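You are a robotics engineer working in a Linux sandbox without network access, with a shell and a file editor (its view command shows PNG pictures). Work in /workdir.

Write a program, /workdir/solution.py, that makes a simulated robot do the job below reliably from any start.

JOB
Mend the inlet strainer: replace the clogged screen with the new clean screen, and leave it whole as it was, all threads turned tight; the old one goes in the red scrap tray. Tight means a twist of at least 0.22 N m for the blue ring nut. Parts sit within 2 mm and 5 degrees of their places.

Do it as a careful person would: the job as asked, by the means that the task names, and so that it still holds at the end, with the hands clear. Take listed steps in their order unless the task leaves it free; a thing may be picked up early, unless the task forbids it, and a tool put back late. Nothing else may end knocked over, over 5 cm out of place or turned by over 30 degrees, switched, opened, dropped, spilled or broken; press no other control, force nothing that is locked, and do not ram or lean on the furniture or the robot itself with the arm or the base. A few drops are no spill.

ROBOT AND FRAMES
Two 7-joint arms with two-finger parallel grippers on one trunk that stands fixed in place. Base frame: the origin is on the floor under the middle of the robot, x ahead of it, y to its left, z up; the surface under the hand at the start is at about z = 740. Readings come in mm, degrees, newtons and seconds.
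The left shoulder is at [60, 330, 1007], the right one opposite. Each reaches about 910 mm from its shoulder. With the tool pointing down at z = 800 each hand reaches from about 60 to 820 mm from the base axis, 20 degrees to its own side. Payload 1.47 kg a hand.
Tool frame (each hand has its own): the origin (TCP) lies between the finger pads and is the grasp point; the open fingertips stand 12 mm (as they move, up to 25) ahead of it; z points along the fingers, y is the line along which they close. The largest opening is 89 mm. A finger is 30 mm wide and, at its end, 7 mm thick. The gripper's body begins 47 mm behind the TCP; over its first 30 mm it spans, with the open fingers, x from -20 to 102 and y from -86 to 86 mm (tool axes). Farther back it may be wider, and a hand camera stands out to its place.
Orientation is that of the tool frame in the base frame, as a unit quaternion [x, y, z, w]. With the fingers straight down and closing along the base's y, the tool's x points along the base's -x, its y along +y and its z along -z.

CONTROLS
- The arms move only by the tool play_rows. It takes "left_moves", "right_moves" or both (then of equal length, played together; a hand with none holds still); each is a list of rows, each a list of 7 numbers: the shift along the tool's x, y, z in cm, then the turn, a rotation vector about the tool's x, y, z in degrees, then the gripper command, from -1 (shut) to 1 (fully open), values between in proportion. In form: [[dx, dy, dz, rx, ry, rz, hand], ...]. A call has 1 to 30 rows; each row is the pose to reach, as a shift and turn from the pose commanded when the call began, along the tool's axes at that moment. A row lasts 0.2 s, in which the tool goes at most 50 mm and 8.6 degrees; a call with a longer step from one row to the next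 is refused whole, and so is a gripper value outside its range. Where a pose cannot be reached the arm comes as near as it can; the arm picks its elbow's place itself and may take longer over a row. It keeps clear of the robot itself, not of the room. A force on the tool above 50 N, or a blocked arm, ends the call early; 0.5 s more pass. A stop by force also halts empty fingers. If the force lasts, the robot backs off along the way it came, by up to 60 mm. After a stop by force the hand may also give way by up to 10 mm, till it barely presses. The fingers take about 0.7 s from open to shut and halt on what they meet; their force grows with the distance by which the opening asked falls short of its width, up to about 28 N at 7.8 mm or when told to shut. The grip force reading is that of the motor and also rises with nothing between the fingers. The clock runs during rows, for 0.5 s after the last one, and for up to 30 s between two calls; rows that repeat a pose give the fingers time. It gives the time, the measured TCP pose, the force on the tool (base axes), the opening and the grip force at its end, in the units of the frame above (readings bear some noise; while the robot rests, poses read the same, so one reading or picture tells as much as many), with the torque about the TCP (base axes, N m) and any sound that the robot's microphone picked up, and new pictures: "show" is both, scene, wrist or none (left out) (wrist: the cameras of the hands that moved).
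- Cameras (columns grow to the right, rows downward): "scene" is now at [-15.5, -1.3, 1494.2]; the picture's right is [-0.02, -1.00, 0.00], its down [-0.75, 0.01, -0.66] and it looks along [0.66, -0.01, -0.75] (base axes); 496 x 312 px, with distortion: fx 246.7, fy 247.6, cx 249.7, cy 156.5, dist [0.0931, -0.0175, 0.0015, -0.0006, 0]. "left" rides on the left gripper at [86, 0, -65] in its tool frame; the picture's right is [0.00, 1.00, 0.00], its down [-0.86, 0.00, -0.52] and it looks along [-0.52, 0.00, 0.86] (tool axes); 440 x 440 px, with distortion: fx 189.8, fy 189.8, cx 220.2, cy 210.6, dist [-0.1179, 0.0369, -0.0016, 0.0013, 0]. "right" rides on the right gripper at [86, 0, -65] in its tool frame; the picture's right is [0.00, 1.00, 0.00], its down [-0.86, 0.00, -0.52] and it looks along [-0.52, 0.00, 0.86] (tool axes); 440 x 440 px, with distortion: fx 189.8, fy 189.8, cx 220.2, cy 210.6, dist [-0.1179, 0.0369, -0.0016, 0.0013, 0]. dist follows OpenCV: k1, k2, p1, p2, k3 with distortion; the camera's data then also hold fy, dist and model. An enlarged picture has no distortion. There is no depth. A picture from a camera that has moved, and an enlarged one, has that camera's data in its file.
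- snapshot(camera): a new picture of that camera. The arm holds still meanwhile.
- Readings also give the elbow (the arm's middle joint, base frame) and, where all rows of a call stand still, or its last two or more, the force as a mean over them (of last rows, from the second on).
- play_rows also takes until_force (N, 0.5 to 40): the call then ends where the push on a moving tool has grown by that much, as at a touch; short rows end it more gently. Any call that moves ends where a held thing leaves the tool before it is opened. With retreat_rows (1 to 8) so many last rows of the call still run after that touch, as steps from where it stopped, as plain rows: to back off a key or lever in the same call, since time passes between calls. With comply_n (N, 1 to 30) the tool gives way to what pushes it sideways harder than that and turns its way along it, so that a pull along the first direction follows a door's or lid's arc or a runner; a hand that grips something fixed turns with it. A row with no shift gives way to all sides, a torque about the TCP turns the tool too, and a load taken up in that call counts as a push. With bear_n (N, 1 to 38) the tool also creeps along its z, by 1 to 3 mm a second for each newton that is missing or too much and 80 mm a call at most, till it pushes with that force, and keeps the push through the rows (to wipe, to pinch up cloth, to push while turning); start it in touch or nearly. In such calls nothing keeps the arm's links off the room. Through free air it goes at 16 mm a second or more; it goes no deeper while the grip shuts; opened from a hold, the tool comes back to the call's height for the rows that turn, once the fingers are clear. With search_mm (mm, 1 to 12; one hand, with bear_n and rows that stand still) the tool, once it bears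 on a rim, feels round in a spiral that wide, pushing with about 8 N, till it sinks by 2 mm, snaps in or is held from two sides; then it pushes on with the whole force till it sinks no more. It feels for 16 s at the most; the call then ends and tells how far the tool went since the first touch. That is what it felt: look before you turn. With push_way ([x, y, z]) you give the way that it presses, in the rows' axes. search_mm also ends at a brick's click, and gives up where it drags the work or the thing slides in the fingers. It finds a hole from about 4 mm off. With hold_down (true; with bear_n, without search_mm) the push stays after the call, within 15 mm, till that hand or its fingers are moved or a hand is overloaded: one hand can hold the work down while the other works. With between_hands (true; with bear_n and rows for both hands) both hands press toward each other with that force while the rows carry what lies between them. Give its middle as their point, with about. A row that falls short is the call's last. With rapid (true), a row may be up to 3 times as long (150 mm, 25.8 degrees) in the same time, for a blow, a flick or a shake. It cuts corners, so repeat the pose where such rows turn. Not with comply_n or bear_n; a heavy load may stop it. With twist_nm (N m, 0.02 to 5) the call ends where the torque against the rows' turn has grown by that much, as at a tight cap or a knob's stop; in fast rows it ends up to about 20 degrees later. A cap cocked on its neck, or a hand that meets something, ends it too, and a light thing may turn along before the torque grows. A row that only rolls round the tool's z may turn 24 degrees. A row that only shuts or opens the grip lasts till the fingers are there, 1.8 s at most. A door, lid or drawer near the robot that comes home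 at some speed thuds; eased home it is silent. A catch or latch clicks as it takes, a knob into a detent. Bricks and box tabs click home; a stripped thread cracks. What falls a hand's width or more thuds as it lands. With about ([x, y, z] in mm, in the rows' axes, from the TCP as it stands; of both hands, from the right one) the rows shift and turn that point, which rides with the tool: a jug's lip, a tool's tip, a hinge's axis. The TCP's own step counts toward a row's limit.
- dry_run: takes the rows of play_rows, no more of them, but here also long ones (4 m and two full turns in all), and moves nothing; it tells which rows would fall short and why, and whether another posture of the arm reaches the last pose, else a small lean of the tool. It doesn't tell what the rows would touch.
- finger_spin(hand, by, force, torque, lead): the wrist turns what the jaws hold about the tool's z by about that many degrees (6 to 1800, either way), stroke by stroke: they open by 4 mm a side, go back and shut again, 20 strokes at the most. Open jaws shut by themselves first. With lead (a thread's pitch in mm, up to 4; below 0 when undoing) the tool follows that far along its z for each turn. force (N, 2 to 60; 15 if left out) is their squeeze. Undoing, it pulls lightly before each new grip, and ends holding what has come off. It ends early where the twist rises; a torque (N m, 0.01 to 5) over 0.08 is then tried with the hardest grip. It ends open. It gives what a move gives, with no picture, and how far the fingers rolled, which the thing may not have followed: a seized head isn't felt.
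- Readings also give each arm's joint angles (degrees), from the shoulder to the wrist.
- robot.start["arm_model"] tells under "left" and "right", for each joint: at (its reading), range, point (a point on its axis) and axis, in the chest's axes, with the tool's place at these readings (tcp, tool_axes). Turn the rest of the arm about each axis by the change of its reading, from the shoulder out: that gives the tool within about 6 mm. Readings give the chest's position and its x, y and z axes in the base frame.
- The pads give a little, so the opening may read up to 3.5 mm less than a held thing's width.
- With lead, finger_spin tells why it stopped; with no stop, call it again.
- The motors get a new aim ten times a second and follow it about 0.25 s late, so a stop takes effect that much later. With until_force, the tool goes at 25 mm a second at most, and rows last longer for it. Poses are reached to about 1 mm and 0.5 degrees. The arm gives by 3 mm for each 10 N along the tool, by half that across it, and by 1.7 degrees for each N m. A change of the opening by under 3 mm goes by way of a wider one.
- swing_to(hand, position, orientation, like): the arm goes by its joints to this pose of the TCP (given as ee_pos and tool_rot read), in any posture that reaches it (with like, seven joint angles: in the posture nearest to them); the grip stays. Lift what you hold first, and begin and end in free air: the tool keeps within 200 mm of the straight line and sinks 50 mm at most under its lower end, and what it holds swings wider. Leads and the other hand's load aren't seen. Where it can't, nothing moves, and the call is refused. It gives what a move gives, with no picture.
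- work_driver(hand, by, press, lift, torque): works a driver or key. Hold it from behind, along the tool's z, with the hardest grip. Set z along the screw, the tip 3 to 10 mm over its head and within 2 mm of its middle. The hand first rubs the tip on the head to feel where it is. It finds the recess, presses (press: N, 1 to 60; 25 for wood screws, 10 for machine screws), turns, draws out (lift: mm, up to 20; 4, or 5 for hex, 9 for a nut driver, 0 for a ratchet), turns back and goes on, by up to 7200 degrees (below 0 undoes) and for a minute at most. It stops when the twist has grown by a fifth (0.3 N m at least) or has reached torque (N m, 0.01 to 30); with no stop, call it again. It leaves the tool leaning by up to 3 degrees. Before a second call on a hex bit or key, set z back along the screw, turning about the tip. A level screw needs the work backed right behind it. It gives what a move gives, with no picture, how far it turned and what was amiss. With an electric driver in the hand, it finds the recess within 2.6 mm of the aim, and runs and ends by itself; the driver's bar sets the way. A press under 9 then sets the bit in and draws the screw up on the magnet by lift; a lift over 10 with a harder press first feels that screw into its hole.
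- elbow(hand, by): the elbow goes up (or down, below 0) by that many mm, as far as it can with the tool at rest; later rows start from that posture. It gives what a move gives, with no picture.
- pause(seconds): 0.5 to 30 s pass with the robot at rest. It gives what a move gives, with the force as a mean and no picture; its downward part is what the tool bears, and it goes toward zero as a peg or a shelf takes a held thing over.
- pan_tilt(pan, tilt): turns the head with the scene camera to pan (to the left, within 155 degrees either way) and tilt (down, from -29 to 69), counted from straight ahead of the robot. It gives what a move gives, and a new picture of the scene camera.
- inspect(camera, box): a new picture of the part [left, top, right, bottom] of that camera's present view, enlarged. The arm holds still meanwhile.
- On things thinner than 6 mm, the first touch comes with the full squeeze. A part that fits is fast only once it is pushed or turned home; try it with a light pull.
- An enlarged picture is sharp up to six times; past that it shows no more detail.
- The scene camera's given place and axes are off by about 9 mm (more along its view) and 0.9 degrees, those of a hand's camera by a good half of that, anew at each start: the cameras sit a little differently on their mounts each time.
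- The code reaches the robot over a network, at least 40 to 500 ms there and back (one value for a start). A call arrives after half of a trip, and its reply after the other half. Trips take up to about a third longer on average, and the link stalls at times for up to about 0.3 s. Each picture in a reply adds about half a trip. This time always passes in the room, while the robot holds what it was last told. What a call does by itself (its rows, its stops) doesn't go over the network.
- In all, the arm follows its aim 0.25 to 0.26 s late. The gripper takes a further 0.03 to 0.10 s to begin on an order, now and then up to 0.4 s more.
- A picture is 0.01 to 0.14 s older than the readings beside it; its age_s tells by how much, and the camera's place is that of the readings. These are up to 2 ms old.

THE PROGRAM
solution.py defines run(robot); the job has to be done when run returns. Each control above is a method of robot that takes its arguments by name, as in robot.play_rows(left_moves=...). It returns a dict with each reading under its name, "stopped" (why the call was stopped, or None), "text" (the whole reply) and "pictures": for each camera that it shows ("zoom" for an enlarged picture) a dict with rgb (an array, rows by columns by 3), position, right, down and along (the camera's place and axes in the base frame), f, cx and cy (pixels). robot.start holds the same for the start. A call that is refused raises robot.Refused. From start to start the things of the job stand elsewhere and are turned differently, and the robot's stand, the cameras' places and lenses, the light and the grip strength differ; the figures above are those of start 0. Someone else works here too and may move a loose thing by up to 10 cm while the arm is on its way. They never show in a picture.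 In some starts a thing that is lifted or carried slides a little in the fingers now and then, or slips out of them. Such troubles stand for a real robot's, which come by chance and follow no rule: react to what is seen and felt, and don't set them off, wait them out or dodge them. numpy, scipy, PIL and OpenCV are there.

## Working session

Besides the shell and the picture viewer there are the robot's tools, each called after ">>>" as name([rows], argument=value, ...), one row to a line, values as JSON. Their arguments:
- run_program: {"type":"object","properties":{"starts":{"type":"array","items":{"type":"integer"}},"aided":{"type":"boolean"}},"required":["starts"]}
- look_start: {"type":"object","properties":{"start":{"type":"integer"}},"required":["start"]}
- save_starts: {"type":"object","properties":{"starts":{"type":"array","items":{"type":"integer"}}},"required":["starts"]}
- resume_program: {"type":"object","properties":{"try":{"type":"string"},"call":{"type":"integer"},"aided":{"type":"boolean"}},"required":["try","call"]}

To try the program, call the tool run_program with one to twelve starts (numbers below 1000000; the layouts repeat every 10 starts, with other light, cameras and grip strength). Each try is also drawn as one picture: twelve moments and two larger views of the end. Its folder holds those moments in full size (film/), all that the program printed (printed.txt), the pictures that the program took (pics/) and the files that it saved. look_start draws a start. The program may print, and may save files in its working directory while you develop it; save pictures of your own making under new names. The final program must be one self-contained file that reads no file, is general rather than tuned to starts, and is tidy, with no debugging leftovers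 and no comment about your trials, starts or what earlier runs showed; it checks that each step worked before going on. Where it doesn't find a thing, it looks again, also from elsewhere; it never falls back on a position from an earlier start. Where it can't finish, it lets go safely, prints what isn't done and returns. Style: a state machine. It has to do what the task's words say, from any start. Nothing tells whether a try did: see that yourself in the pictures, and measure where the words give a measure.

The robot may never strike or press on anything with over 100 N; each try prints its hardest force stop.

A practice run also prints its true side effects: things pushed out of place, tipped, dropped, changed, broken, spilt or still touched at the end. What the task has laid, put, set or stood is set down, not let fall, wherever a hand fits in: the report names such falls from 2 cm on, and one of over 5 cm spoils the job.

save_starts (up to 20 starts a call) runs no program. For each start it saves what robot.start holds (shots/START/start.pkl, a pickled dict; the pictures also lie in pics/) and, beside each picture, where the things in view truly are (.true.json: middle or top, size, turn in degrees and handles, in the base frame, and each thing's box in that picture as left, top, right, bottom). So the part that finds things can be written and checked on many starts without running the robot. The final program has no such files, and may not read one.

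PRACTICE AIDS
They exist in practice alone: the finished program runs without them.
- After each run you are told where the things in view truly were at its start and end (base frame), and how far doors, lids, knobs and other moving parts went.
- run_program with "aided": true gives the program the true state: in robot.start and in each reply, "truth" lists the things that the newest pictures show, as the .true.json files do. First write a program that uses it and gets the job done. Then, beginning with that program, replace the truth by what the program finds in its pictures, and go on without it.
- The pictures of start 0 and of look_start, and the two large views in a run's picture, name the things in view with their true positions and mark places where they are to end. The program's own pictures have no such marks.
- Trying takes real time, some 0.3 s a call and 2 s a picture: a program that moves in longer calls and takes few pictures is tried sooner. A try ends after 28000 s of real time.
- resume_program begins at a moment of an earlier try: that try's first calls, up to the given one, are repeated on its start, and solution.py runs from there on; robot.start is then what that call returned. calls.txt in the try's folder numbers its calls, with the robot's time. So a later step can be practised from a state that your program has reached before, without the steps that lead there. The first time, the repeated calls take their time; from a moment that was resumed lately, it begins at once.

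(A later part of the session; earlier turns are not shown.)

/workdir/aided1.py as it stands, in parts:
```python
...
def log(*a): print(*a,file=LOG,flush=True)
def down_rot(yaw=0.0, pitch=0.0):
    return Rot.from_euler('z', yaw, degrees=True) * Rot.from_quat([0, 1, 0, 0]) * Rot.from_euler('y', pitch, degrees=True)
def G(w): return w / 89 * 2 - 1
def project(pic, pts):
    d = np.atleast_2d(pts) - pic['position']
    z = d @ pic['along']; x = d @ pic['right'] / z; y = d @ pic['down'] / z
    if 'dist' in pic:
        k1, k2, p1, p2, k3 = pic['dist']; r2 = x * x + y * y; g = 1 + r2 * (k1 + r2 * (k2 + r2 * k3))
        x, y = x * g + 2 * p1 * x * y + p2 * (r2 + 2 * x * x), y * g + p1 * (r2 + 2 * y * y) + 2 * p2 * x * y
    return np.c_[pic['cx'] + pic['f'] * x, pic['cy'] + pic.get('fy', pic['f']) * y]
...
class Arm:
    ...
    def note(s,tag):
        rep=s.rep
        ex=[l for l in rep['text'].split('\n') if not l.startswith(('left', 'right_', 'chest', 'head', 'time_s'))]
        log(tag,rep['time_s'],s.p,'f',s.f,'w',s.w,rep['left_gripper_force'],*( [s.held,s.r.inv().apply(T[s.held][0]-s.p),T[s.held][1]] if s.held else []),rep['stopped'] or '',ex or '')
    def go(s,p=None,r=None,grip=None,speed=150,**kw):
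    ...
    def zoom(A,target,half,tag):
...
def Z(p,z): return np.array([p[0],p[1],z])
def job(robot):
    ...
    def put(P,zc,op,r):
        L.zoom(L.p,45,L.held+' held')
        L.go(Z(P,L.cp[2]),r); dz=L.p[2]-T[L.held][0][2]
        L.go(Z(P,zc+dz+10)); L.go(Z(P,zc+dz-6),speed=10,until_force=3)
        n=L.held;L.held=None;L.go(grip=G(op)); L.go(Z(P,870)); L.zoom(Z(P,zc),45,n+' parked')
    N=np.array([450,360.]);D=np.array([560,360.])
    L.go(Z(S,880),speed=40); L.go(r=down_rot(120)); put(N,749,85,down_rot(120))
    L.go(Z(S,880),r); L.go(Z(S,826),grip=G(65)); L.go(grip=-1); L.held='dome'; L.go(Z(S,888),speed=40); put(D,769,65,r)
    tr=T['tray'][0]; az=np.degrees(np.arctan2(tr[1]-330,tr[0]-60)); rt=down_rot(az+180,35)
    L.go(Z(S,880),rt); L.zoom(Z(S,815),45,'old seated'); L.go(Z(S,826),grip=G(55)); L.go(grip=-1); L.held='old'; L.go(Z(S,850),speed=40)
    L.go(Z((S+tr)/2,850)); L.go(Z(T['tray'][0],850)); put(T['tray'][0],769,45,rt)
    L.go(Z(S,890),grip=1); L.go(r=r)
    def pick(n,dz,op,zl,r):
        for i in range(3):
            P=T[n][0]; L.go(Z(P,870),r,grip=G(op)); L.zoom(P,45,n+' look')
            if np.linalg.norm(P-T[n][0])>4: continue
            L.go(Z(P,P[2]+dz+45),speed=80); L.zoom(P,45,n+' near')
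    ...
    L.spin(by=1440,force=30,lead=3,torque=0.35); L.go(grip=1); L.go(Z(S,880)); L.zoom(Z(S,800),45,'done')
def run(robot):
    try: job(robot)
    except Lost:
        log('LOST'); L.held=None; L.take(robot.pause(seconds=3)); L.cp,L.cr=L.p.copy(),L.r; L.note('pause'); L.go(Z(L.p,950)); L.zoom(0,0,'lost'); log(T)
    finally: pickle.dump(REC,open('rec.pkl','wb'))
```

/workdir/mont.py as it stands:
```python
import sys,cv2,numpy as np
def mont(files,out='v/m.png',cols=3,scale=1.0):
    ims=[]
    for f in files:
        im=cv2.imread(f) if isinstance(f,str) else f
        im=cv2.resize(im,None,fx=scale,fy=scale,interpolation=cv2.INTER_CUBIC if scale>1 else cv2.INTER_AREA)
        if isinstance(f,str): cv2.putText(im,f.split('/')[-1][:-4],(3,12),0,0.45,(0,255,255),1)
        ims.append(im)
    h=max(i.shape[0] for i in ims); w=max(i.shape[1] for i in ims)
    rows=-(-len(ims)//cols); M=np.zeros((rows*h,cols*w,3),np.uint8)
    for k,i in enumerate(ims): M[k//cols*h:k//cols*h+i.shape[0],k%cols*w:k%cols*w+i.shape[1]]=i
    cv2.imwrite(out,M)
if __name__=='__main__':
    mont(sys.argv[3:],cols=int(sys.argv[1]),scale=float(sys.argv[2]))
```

View /workdir/v/m.png

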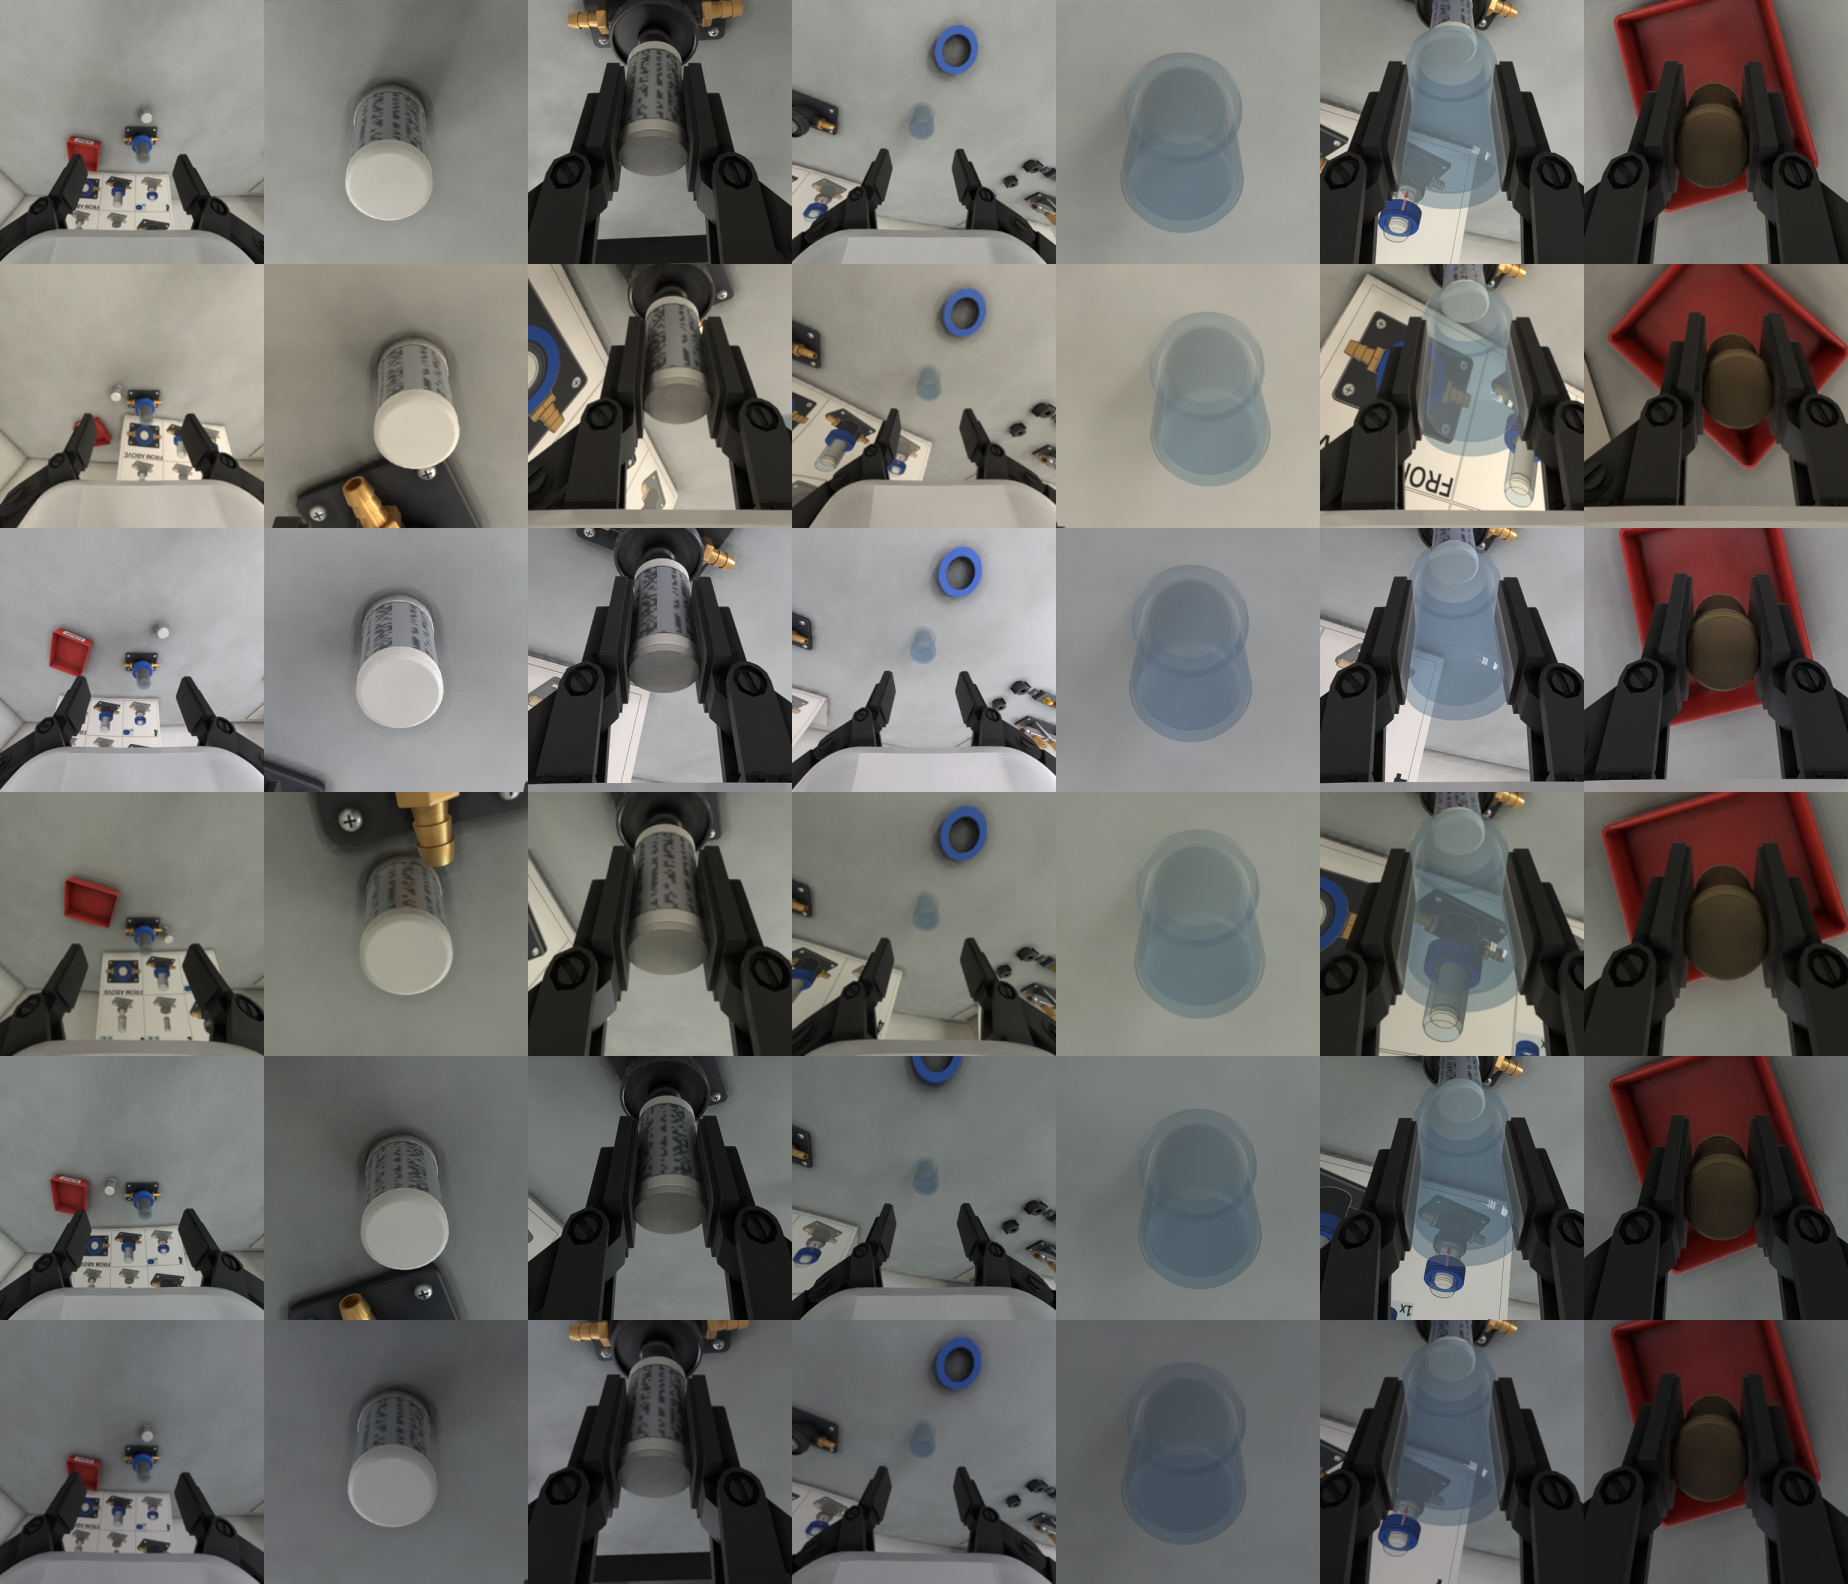

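```bash
cd /workdir; mkdir -p src; cat > src/a_head.py <<'E'
"""Replaces the clogged screen of the inlet strainer. Lengths are in mm, angles in degrees."""
from collections import Counter, namedtuple

import cv2
import numpy as np
from scipy import ndimage
from scipy.optimize import least_squares
from scipy.spatial.transform import Rotation as Rot

UP = np.array([0.0, 0.0, 1.0])
BENCH = 740.0


def unit(v):
    return v / np.linalg.norm(v, axis=-1, keepdims=True)


def at(p, z):
    return np.array([p[0], p[1], z], float)


def heading(angle):
    a = np.radians(angle)
    return np.stack([np.cos(a), np.sin(a), np.zeros_like(a)], -1)


def bearing(v):
    return np.degrees(np.arctan2(v[1], v[0]))


def apart(p, q):
    """Distance as seen from above."""
    return np.linalg.norm(np.asarray(p)[..., :2] - np.asarray(q)[..., :2], axis=-1)


def angle_between(a, b):
    return np.degrees(np.arccos(np.clip(a @ b, -1, 1)))


def turn_onto(a, b):
    """The least rotation that takes the direction a to the direction b."""
    normal = np.cross(a, b)
    if np.linalg.norm(normal) < 1e-9:
        normal = np.cross(a, [0.6, 0.8, 0.0])
    return Rot.from_rotvec(unit(normal) * angle_between(a, b), degrees=True)


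def circle(radius, height, n=48):
    return heading(np.arange(n) * 360.0 / n) * radius + UP * height
E
cat > t_cal.py <<'E'
exec(open('src/a_head.py').read())
import pickle,glob
np.set_printoptions(precision=2,suppress=True,linewidth=170)
class View:
    def __init__(s,pic,grey):
        s.pic=pic; s.pos=np.array(pic['position']); s.axes=Rot.from_matrix(np.c_[pic['right'],pic['down'],pic['along']]).as_matrix()
        r,g,b=np.moveaxis(cv2.GaussianBlur(pic['rgb'].astype(np.float32),(0,0),0.7)/grey,-1,0)
        s.maps=dict(blue=b-r,red=r-g,brown=g-b,light=(r+g+b)/3)
    def project(s,P,m):
        d=Rot.from_rotvec(m[3:6],degrees=True).inv().apply((P-s.pos)@s.axes-m[:3])
        return d[:,:2]/d[:,2:]*s.pic['f']+[s.pic['cx'],s.pic['cy']]
def edges(mp,uv,n,L):
    t=np.arange(-L,L+.1,.5); q=uv[:,None]+t[None,:,None]*n[:,None]
    v=ndimage.map_coordinates(mp,[q[...,1],q[...,0]],order=1,mode='nearest')
    d=-ndimage.gaussian_filter1d(v,2.5,order=1,axis=1,mode='nearest')
    k=d[:,1:-1].argmax(1)+1;i=np.arange(len(k));a,b,c=d[i,k-1],d[i,k],d[i,k+1]
    return t[k]+.5*np.clip(.5*(a-c)/np.minimum(a-2*b+c,-1e-9),-1,1),b*8
def ringpts(v,c,dims):
    ro,ri,h=dims
    a0=bearing(v.pos-c); out=[]
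    for r,z,A,sg in [(ro,9,np.r_[np.arange(80,135,4),-np.arange(80,135,4)],1),(ro,9-h,np.arange(-48,49,4),1),(ri,9,np.arange(-60,61,5),-1)]:
        out.append((heading(a0+A),np.full(len(A),r),np.full(len(A),z),np.full(len(A),sg)))
    H,r,z,sg=[np.concatenate(x) for x in zip(*out)]
    return H,H*r[:,None]+UP*z[:,None],sg
for mode,free in [('cam',0),('tcp',0),('cam',1)]:
  print(mode)
  for d in sorted(glob.glob('runs/009_*')):
    R=pickle.load(open(d+'/rec.pkl','rb'))
    grey=np.median(R[0]['wide']['rgb'][20:200,60:380].reshape(-1,3),0)
    cal=[r for r in R if r['tag']=='cal']; V=[View(r['zoom'],grey) for r in cal]
    if mode=='tcp':
        for v,r in zip(V,cal):
            T=Rot.from_quat(r['q']); v.pos=r['p']+T.apply([86,0,-65]); v.axes=(T*Rot.from_euler('y',-31.14,degrees=True)*Rot.from_euler('z',90,degrees=True)).as_matrix()
    c0=cal[0]['truth']['nut'][0]; x=np.r_[np.zeros(6),c0,29,19.6,18]; x0=x.copy()
    for L in (45,20,8,4,4):
        obs=[]
        for v in V:
            H,P,sg=ringpts(v,c0,x[9:]); P=P+x[6:9]; uv=v.project(P,x); tg=unit(v.project(P+np.cross(UP,H)*.1,x)-uv); n=np.c_[tg[:,1],-tg[:,0]]
            n*=(np.sign(((v.project(P+H*.1,x)-uv)*n).sum(1))*sg)[:,None]
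            t,s=edges(v.maps['blue'],uv,n,L); obs.append((uv+n*t[:,None],n,s>.1))
        def res(x):
            o=[((v.project(ringpts(v,c0,x[9:])[1]+x[6:9],x)-q)*n).sum(1)[ok] for v,(q,n,ok) in zip(V,obs)]
            return np.concatenate(o+[x[:3]/5,x[3:6]/.5,[(x[8]-787)/3],(x[9:]-x0[9:])*(0.1 if free else 100)])
        r=least_squares(res,x,loss='soft_l1',f_scale=1.); x=r.x
    print(d[-7:],x[:6],x[6:9]-c0,x[9:] if free else '',np.sqrt(np.mean(r.fun**2)).round(2))
E
python3 t_cal.py
```

```text
cam
_start0 [ 1.15 -4.39 -0.28 -0.29  0.43 -0.17] [-0.79  0.32  0.16]  1.48
_start1 [-6.99 -0.44 -2.65  0.02 -0.   -0.11] [ 0.78 -0.42 -1.22]  1.15
start10 [ 2.1  -0.64  2.05 -0.61 -0.13 -0.68] [0.73 0.14 2.69]  1.43
start11 [-2.41  1.55 -4.15  0.29 -0.4  -0.25] [-0.86  0.01 -1.59]  1.28
start12 [ 0.18 -0.96  2.9   0.24  0.06  0.23] [1.02 0.25 2.02]  1.24
start13 [ 0.32 -3.05 -5.64 -1.01  0.08 -0.01] [-0.77 -0.21 -1.48]  2.09
_start3 [-1.26  2.47  0.14  0.08  0.07  0.7 ] [ 0.35 -0.82 -0.14]  0.84
_start5 [-3.47  2.02 10.56  0.04  0.13 -0.17] [ 0.99 -0.36  1.28]  1.32
_start6 [ 1.05 -2.65  3.25  0.18 -0.11 -0.11] [ 0.6   0.49 -0.44]  1.67
_start7 [ 4.03 -3.43  0.84  0.11 -0.19 -0.28] [0.95 0.1  0.38]  1.63
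_start8 [-3.63 -0.84  0.44  0.04  0.42  0.11] [0.37 0.72 2.47]  1.53
_start9 [-0.93  1.27 -0.49 -0.29  0.37 -0.74] [ 0.64 -0.1   2.96]  1.53
tcp
_start0 [ 1.55 -3.77 -0.4  -0.02  0.26 -0.49] [-0.23 -0.17 -0.15]  1.15
_start1 [-5.88  1.41 -3.29  0.64 -0.44  0.08] [-0.06 -0.15 -1.2 ]  0.59
start10 [ 1.29  0.88  1.79 -0.03  0.08  0.13] [-0.14 -0.09  2.24]  0.81
start11 [-2.67 -1.91 -0.62  0.02 -0.35  0.36] [ 0.07 -0.12 -6.45]  1.62
start12 [-0.14 -2.06  4.56  0.29  0.17 -0.06] [ 0.02  0.03 -0.48]  1.15
start13 [-0.51  1.33 -7.68  0.05  0.32  0.31] [ 0.07 -0.2   0.5 ]  0.85
_start3 [-2.63 -1.44  1.31 -0.75  0.52  0.16] [ 0.07  0.03 -2.09]  1.77
_start5 [-2.56  9.41 -1.47  0.22 -0.1  -0.56] [-0.03 -0.01 14.99]  1.13
_start6 [-0.54 -0.61  1.26  0.56  0.39  0.07] [-0.03  0.04  1.39]  1.32
_start7 [ 4.23  0.94 -1.22  1.16 -0.17  0.12] [-0.17  0.14  2.27]  0.83
_start8 [-2.91  2.06  1.77  1.36  0.22  0.34] [-0.11 -0.08  0.41]  0.57
_start9 [  1.73  19.23 -28.09   0.19  -0.54   0.41] [ 0.16 -0.11 34.83]  1.34
cam
_start0 [ 1.41 -4.06  1.44 -0.19  0.34 -0.02] [-0.77  0.31  0.34] [28.66 19.73 17.92] 0.47
_start1 [-6.78 -0.23 -1.33  0.08 -0.06 -0.05] [ 0.79 -0.43 -0.9 ] [28.71 19.71 17.96] 0.45
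start10 [ 2.24 -0.78  2.92 -0.62 -0.18 -0.59] [0.75 0.14 2.69] [28.82 19.85 18.05] 0.52
start11 [-2.59  1.39 -4.58  0.19 -0.34 -0.34] [-0.84  0.01 -1.1 ] [28.97 19.95 18.13] 0.41
start12 [ 0.03 -1.05  2.08  0.13  0.11  0.14] [1.03 0.25 2.65] [29.02 19.95 18.07] 0.41
start13 [ 0.39 -2.33 -3.7  -0.87  0.05  0.04] [-0.75 -0.22 -0.8 ] [28.59 19.75 17.67] 0.44
_start3 [-1.29  2.44  0.33  0.03  0.08  0.69] [ 0.37 -0.82  0.32] [28.87 19.77 18.06] 0.49
_start5 [-3.43  1.61  8.56 -0.19  0.1  -0.1 ] [ 1.   -0.36  1.91] [29.21 20.15 18.33] 0.45
_start6 [ 1.09 -2.74  3.28  0.12 -0.13 -0.07] [ 0.62  0.48 -0.12] [28.92 19.97 18.06] 0.43
_start7 [ 3.64 -3.03  2.41  0.22 -0.08 -0.41] [0.96 0.09 0.68] [28.67 19.74 17.82] 0.4
_start8 [-3.23 -0.43  0.98  0.07  0.29  0.3 ] [0.39 0.72 3.26] [28.78 19.8  17.88] 0.48
_start9 [-0.35  1.88 -0.42 -0.26  0.17 -0.46] [ 0.66 -0.11  4.17] [28.8  19.81 17.87] 0.53
```

```bash
cd /workdir; python3 - <<'E'
import pickle,glob,numpy as np
from scipy.spatial.transform import Rotation as Rot
np.set_printoptions(precision=2,suppress=True,linewidth=170)
for d in sorted(glob.glob('runs/009_*'))[:5]:
    R=pickle.load(open(d+'/rec.pkl','rb'))
    A=np.vstack([np.c_[np.eye(3),Rot.from_quat(r['q']).as_matrix()] for r in R]); b=np.concatenate([r['wide']['position']-r['p'] for r in R])
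    x=np.linalg.lstsq(A,b)[0]
    E=np.array([(Rot.from_quat(r['q']).inv()*Rot.from_matrix(np.c_[r['wide']['right'],r['wide']['down'],r['wide']['along']])*Rot.from_euler('z',-90,degrees=True)).as_euler('xyz',degrees=True) for r in R])
    print(x,(A@x-b).reshape(-1,3).std(0),E.mean(0),E.std(0))
s=open('aided1.py').read()
i=s.index("    tr=T['tray'][0]"); j=s.index("def run(robot)")
s=s[:i]+'''    def views(n):
        L.take(robot.pause(seconds=2)); L.note('pause')
        L.go(Z(L.cp,900),down_rot(60)); L.zoom(0,0,'x'); P=T[n][0]; log('LANDED',n,T[n])
        L.go(Z(P,870),down_rot(40)); L.zoom(P,50,n+' fallen'); L.go(Z(P,950)-[60,0,0],down_rot(110)); L.zoom(P,60,n+' fallen')
    def drop(n,P,z,pitch):
        L.go(Z(P,L.cp[2]),down_rot(170,pitch)); L.go(Z(P,z)); L.held=None; L.go(grip=1); views(n)
    def take(n,dz):
        P=T[n][0]; L.go(Z(P,870),down_rot(170),grip=G(89 if n=='nut' else 55)); L.go(Z(P,P[2]+dz),speed=80); L.go(grip=-1); L.held=n; L.go(Z(P,860))
    take('old',12); drop('old',[450,220],850,0)
    if T['old'][1]<5: take('old',12); drop('old',[450,220],800,50)
    take('new',12); drop('new',[430,100],850,0)
    if T['new'][1]<5: take('new',12); drop('new',[430,100],800,50)
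    take('dome',8); drop('dome',[560,360],885,0)
    if T['dome'][1]<5: take('dome',8); drop('dome',[560,360],810,55)
    take('nut',16); drop('nut',[450,420],880,0)
    if T['nut'][1]<5: take('nut',16); drop('nut',[450,420],880,70)
'''+s[j:]
open('solution.py','w').write(s)
E
```

```text
[ -0.69   0.53   1.08  86.34  -0.02 -64.15] [0.21 0.25 0.33] [  0.   -31.13   0.02] [0.07 0.07 0.08]
[  0.82  -0.37   0.64  86.32   0.04 -64.65] [0.17 0.26 0.21] [ -0.   -31.14   0.03] [0.05 0.06 0.06]
[  0.94   0.08   0.92  86.32  -0.04 -64.45] [0.22 0.17 0.26] [ -0.04 -31.15   0.03] [0.07 0.09 0.05]
[ -1.1    0.11   0.92  86.24  -0.02 -64.46] [0.2  0.17 0.25] [  0.06 -31.18  -0.06] [0.05 0.08 0.06]
[  0.71   0.39   0.44  86.32  -0.01 -64.79] [0.23 0.24 0.22] [  0.04 -31.2   -0.  ] [0.06 0.1  0.07]
```

>>> run_program(starts=[20,23,28,31], aided=true)

```text
start 20: the program ran to its end; ended at 276 s after 124 calls; force stops 0; side effects: none; picture: runs/010_start20/film.png
truly, at the start (base frame, mm): clean screen middle [563.0, 168.0, 765.0], turned -14.0 degrees; clear strainer dome middle [650.0, 160.0, 815.0], turned -90.0 degrees; blue ring nut middle [650.0, 160.0, 787.0], turned -90.0 degrees; clogged screen middle [650.0, 160.0, 811.0], turned -90.0 degrees; red scrap tray top [724.0, -39.0, 744.0], turned -103.0 degrees
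truly, at the end (base frame, mm): clean screen middle [437.0, 124.0, 754.0], turned -15.0 degrees; clear strainer dome middle [538.0, 501.0, 761.0], turned 113.0 degrees; blue ring nut middle [353.0, 428.0, 749.0], turned 58.0 degrees; clogged screen middle [457.0, 250.0, 754.0], turned -12.0 degrees; red scrap tray top [724.0, -39.0, 744.0], turned -103.0 degrees; nozzle cap middle [570.0, 690.0, 751.0], turned -30.0 degrees

start 23: the program ran to its end; ended at 282 s after 115 calls; force stops 0; side effects: st clogged was dropped, not set down; picture: runs/010_start23/film.png
truly, at the start (base frame, mm): clean screen middle [533.0, 154.0, 765.0], turned -9.0 degrees; clear strainer dome middle [650.0, 110.0, 815.0], turned -90.0 degrees; blue ring nut middle [650.0, 110.0, 787.0], turned -90.0 degrees; clogged screen middle [650.0, 110.0, 811.0], turned -90.0 degrees; red scrap tray top [612.0, -109.0, 744.0], turned -116.0 degrees; red scrap tray middle [612.0, -109.0, 757.0], turned -116.0 degrees
truly, at the end (base frame, mm): clean screen middle [434.0, 121.0, 754.0], turned -9.0 degrees; clear strainer dome middle [635.0, 344.0, 761.0], turned -102.0 degrees; blue ring nut middle [420.0, 482.0, 769.0], turned 95.0 degrees; clogged screen middle [455.0, 242.0, 754.0], turned -13.0 degrees; red scrap tray top [612.0, -109.0, 744.0], turned -116.0 degrees; nozzle cap middle [570.0, 640.0, 751.0], turned -30.0 degrees; nozzle cap middle [645.0, 640.0, 751.0], turned 0.0 degrees; red scrap tray middle [612.0, -109.0, 757.0], turned -116.0 degrees

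start 28: the program ran to its end; ended at 323 s after 140 calls; force stops 0; side effects: none; picture: runs/010_start28/film.png
truly, at the start (base frame, mm): clean screen middle [614.0, 66.0, 765.0], turned -11.0 degrees; clear strainer dome middle [650.0, 160.0, 815.0], turned -90.0 degrees; blue ring nut middle [650.0, 160.0, 787.0], turned -90.0 degrees; clogged screen middle [650.0, 160.0, 811.0], turned -90.0 degrees; red scrap tray top [657.0, -71.0, 744.0], turned -105.0 degrees; red scrap tray middle [657.0, -71.0, 757.0], turned -105.0 degrees
truly, at the end (base frame, mm): clean screen middle [433.0, 123.0, 754.0], turned -10.0 degrees; clear strainer dome middle [566.0, 383.0, 761.0], turned -104.0 degrees; blue ring nut middle [376.0, 425.0, 749.0], turned 53.0 degrees; clogged screen middle [445.0, 194.0, 754.0], turned -11.0 degrees; red scrap tray top [657.0, -71.0, 744.0], turned -105.0 degrees; nozzle cap middle [570.0, 690.0, 751.0], turned -30.0 degrees

start 31: the program ran to its end; ended at 341 s after 140 calls; force stops 0; side effects: none; picture: runs/010_start31/film.png
truly, at the start (base frame, mm): clean screen middle [561.0, 27.0, 765.0], turned 38.0 degrees; clear strainer dome middle [600.0, 110.0, 815.0], turned -90.0 degrees; blue ring nut middle [600.0, 110.0, 787.0], turned -90.0 degrees; clogged screen middle [600.0, 110.0, 811.0], turned -90.0 degrees; red scrap tray top [760.0, -83.0, 744.0], turned -72.0 degrees; red scrap tray middle [760.0, -83.0, 757.0], turned -72.0 degrees; strainer leaflet middle [798.0, 235.0, 873.0], turned -100.0 degrees
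truly, at the end (base frame, mm): clean screen middle [432.0, 129.0, 754.0], turned -5.0 degrees; clear strainer dome middle [500.0, 383.0, 769.0], turned -147.0 degrees; blue ring nut middle [379.0, 440.0, 749.0], turned 24.0 degrees; clogged screen middle [470.0, 222.0, 754.0], turned -82.0 degrees; red scrap tray top [760.0, -83.0, 744.0], turned -72.0 degrees; nozzle cap middle [520.0, 640.0, 751.0], turned -30.0 degrees; nozzle cap middle [595.0, 640.0, 751.0], turned 0.0 degrees
```

```bash
cd /workdir; grep "LANDED\|LOST\|SHORT" runs/010_*/log.txt | cut -c10-100; grep -h -o "\['.*" runs/010_*/log.txt | grep -v fingers | sort | uniq -c | head;  python3 - <<'E'
import pickle,glob,cv2,numpy as np
from mont import mont
ims=[]
for d in sorted(glob.glob('runs/010_*')):
    R=pickle.load(open(d+'/rec.pkl','rb'))
    for n in ['old','new','dome','nut']:
        ims+=[r['zoom']['rgb'][...,::-1] for r in R if r['tag']==n+' fallen'][-(1 if n in('old','nut') else 2):]
mont(ims,cols=6,scale=0.6)
E
```

```text
start20/log.txt:LANDED old (array([457., 250., 754.]), 90, -12.0)
start20/log.txt:LANDED new (array([437., 124., 754.]), 90, -15.0)
start20/log.txt:LANDED dome (array([538., 501., 761.]), 94, 113.0)
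start20/log.txt:LANDED nut (array([450., 420., 749.]), 0, 118.0)
start20/log.txt:LANDED nut (array([353., 428., 749.]), 180, 58.0)
start23/log.txt:LANDED old (array([455., 242., 754.]), 90, -13.0)
start23/log.txt:LANDED new (array([434., 121., 754.]), 90, -9.0)
start23/log.txt:LANDED dome (array([635., 344., 761.]), 94, -102.0)
start23/log.txt:LANDED nut (array([450., 420., 749.]), 0, 119.0)
start23/log.txt:LOST
start28/log.txt:LANDED old (array([445., 194., 754.]), 90, -11.0)
start28/log.txt:LANDED new (array([433., 123., 754.]), 90, -10.0)
start28/log.txt:LANDED dome (array([563., 347., 769.]), 0, -80.0)
start28/log.txt:LANDED dome (array([566., 383., 761.]), 94, -104.0)
start28/log.txt:LANDED nut (array([451., 420., 749.]), 0, 119.0)
start28/log.txt:LANDED nut (array([376., 425., 749.]), 180, 53.0)
start31/log.txt:LANDED old (array([470., 222., 754.]), 90, -82.0)
start31/log.txt:LANDED new (array([432., 129., 754.]), 90, -5.0)
start31/log.txt:LANDED dome (array([560., 358., 769.]), 0, -83.0)
start31/log.txt:LANDED dome (array([500., 383., 769.]), 180, -147.0)
start31/log.txt:LANDED nut (array([452., 420., 749.]), 0, 129.0)
start31/log.txt:LANDED nut (array([379., 440., 749.]), 180, 24.0)
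     11 ['heard: thud']
```

View /workdir/v/m.png

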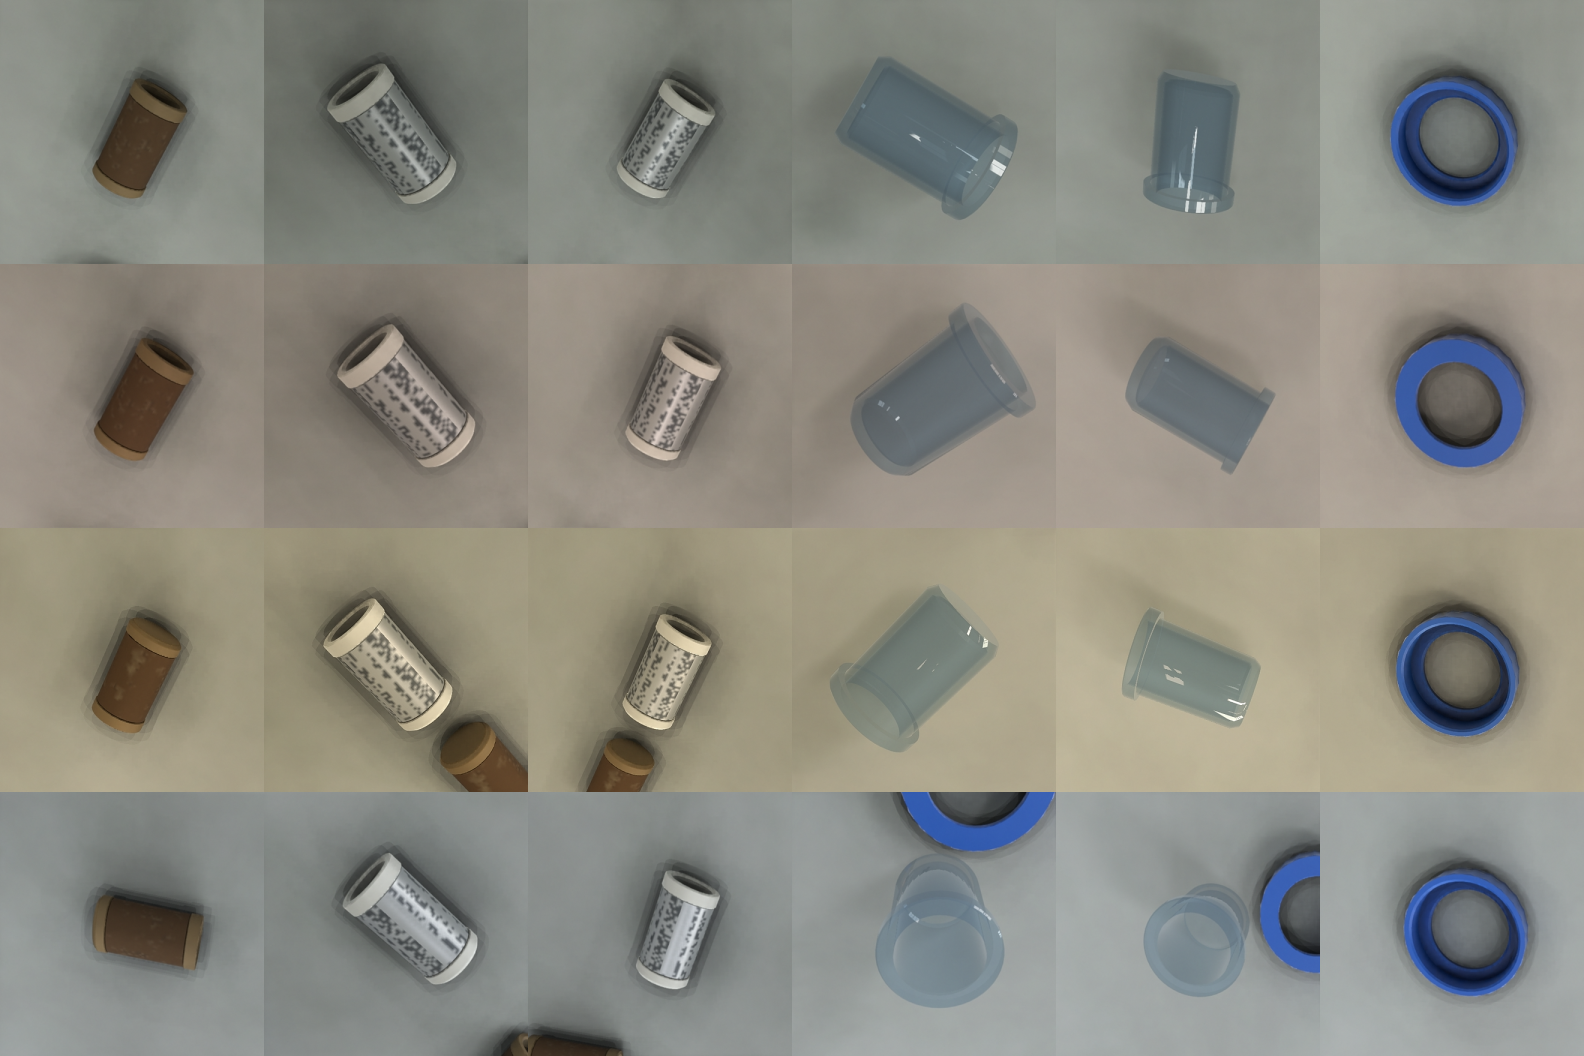

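```bash
cd /workdir; grep -B5 -A2 "LOST" runs/010_start23/log.txt | cut -c1-300; cat > slides.py <<'E'
import re,glob,sys,numpy as np
for d in sorted(glob.glob(sys.argv[1])):
    prev=None
    for l in open(d+'/log.txt'):
        m=re.search(r' (nut|dome|old|new) \[([^\]]*)\] (\d+)',l)
        if m and l.startswith('go'):
            v=np.array([float(x) for x in m[2].split()]+[0])
            if prev is not None and prev[0]==m[1] and np.abs(v-prev[1]).max()>1.7 and np.abs(v).max()<60: print(d,prev[1],l[:130].strip())
            prev=(m[1],v)
        else: prev=None
E
python3 slides.py 'runs/010*'; grep " \(nut\|dome\|old\|new\) \[" runs/010_start23/log.txt | cut -c1-110
```

```text
  ** MOVED nut (array([450., 420., 749.]), 0, 119.0) [433. 491. 749.] 1
go 271.4 [452.2 421.9 768.2] f [-0.2  1.4  6.5] w 90.0 1.6  
  ** MOVED nut (array([433., 491., 749.]), 1, 114.0) [422. 470. 769.] 90
go 273.0 [450.6 420.3 764.5] f [-0.3  0.5  1.3] w 0.0 22.0  
go 275.2 [449.  419.9 859. ] f [ 1.  -0.4 -0.4] w 0.0 22.3 nut [-39.4 -56.2  89.9] 90  
LOST
pause 279.2 [449.3 419.9 859. ] f [ 0.  -0.3  0.3] w 0.0 21.9  
go 281.3 [449.8 418.6 950.3] f [0.1 0.3 0.4] w 0.0 21.6  
runs/010_start31 [ 0.4 -0.4 10.8  0. ] go 157.6 [449.5 220.3 859.9] f [ 0.1 -0.4  0.9] w 25.7 27.6 old [ 1.6  0.  12.9] 1
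go 89.6 [649.2 110.1 879.1] f [ 0.4  0.7 -0.9] w 58.1 27.9 nut [ 0.2 -0.1 16.1] 0  
go 94.7 [650.2 110.4 878.6] f [ 0.4 -0.1  0.5] w 58.1 28.2 nut [ 1.   0.3 16.6] 0  
go 99.8 [649.6 110.  879.5] f [ 0.8  0.1 -0.8] w 58.1 27.7 nut [ 1.1  0.2 16.5] 0  
go 104.5 [450.1 358.9 878.6] f [ 0.  -0.1 -1.4] w 58.1 27.4 nut [-0.1  0.  16.6] 0  
go 106.8 [450.2 359.9 776.2] f [ 0.  -0.4 -1.1] w 58.1 27.8 nut [ 1.2 -0.2 17.2] 0  
go 109.6 [449.9 359.3 765.8] f [-0.5  0.2  0.3] w 58.1 27.7 nut [ 0.3  0.1 16.8] 0 stopped in row 9 (left hand
go 124.7 [648.6 108.9 888.4] f [ 1.2  0.1 -0.1] w 37.5 27.9 dome [-1.3 -0.5 10.4] 0  
go 129.1 [559.8 358.8 888.3] f [-0.6  0.4 -0.6] w 37.5 28.0 dome [-1.2 -0.3 10.3] 0  
go 131.4 [560.3 359.7 789.2] f [ 0.   0.5 -0.2] w 37.5 28.4 dome [-0.8 -0.  10.2] 0  
go 134.0 [559.9 361.2 779.9] f [-0.2 -0.1  0.3] w 37.5 28.1 dome [-1.4  0.2 10.9] 0 stopped in row 8 (left han
go 151.2 [650.1 110.7 860.2] f [0.4 0.3 0. ] w 26.0 27.5 old [-0.2 -0.3 13.2] 0  
go 154.4 [450.  221.1 860.1] f [-0.6 -0.3 -0.1] w 25.5 27.6 old [-0.   0.  13.1] 0  
go 156.1 [449.8 219.7 849.5] f [0.4 0.7 0.5] w 25.5 28.2 old [ 0.1 -0.4 12.5] 0  
go 183.1 [532.9 154.3 860.3] f [-0.2 -0.3 -0.5] w 25.9 27.5 new [ 1.2  0.1 11.3] 0  
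go 185.4 [429.3  99.8 859.2] f [1.5 0.5 0.7] w 25.9 27.4 new [ 0.7 -0.3 11.2] 0  
go 187.1 [429.9  99.6 850.6] f [ 1.  -0.4 -0.5] w 25.9 27.6 new [ 0.1 -0.4 11.6] 0  
go 214.0 [559.8 362.1 859.4] f [ 0.1 -0.3 -0.4] w 36.6 27.8 dome [ 1.2 -0.1  8.4] 0  
go 215.7 [559.8 361.  859.5] f [ 0.6 -0.7 -0.8] w 36.6 28.0 dome [ 1.2 -0.2  8.5] 0  
go 217.4 [559.6 359.6 884.8] f [-0.3  0.7 -0.5] w 36.6 28.2 dome [ 1.3 -0.6  8.8] 0  
go 244.5 [449.8 358.1 859.8] f [-0.3 -0.2  0.2] w 57.9 28.2 nut [-0.8  0.3 15.8] 0  
go 246.7 [450.  420.7 860. ] f [ 0.5 -0.4 -0.5] w 57.9 28.4 nut [-0.  -0.3 16. ] 0  
go 248.4 [450.  419.8 880.6] f [-0.4  0.1  0. ] w 57.9 27.7 nut [-0.  -0.2 15.6] 0  
go 275.2 [449.  419.9 859. ] f [ 1.  -0.4 -0.4] w 0.0 22.3 nut [-39.4 -56.2  89.9] 90  
```

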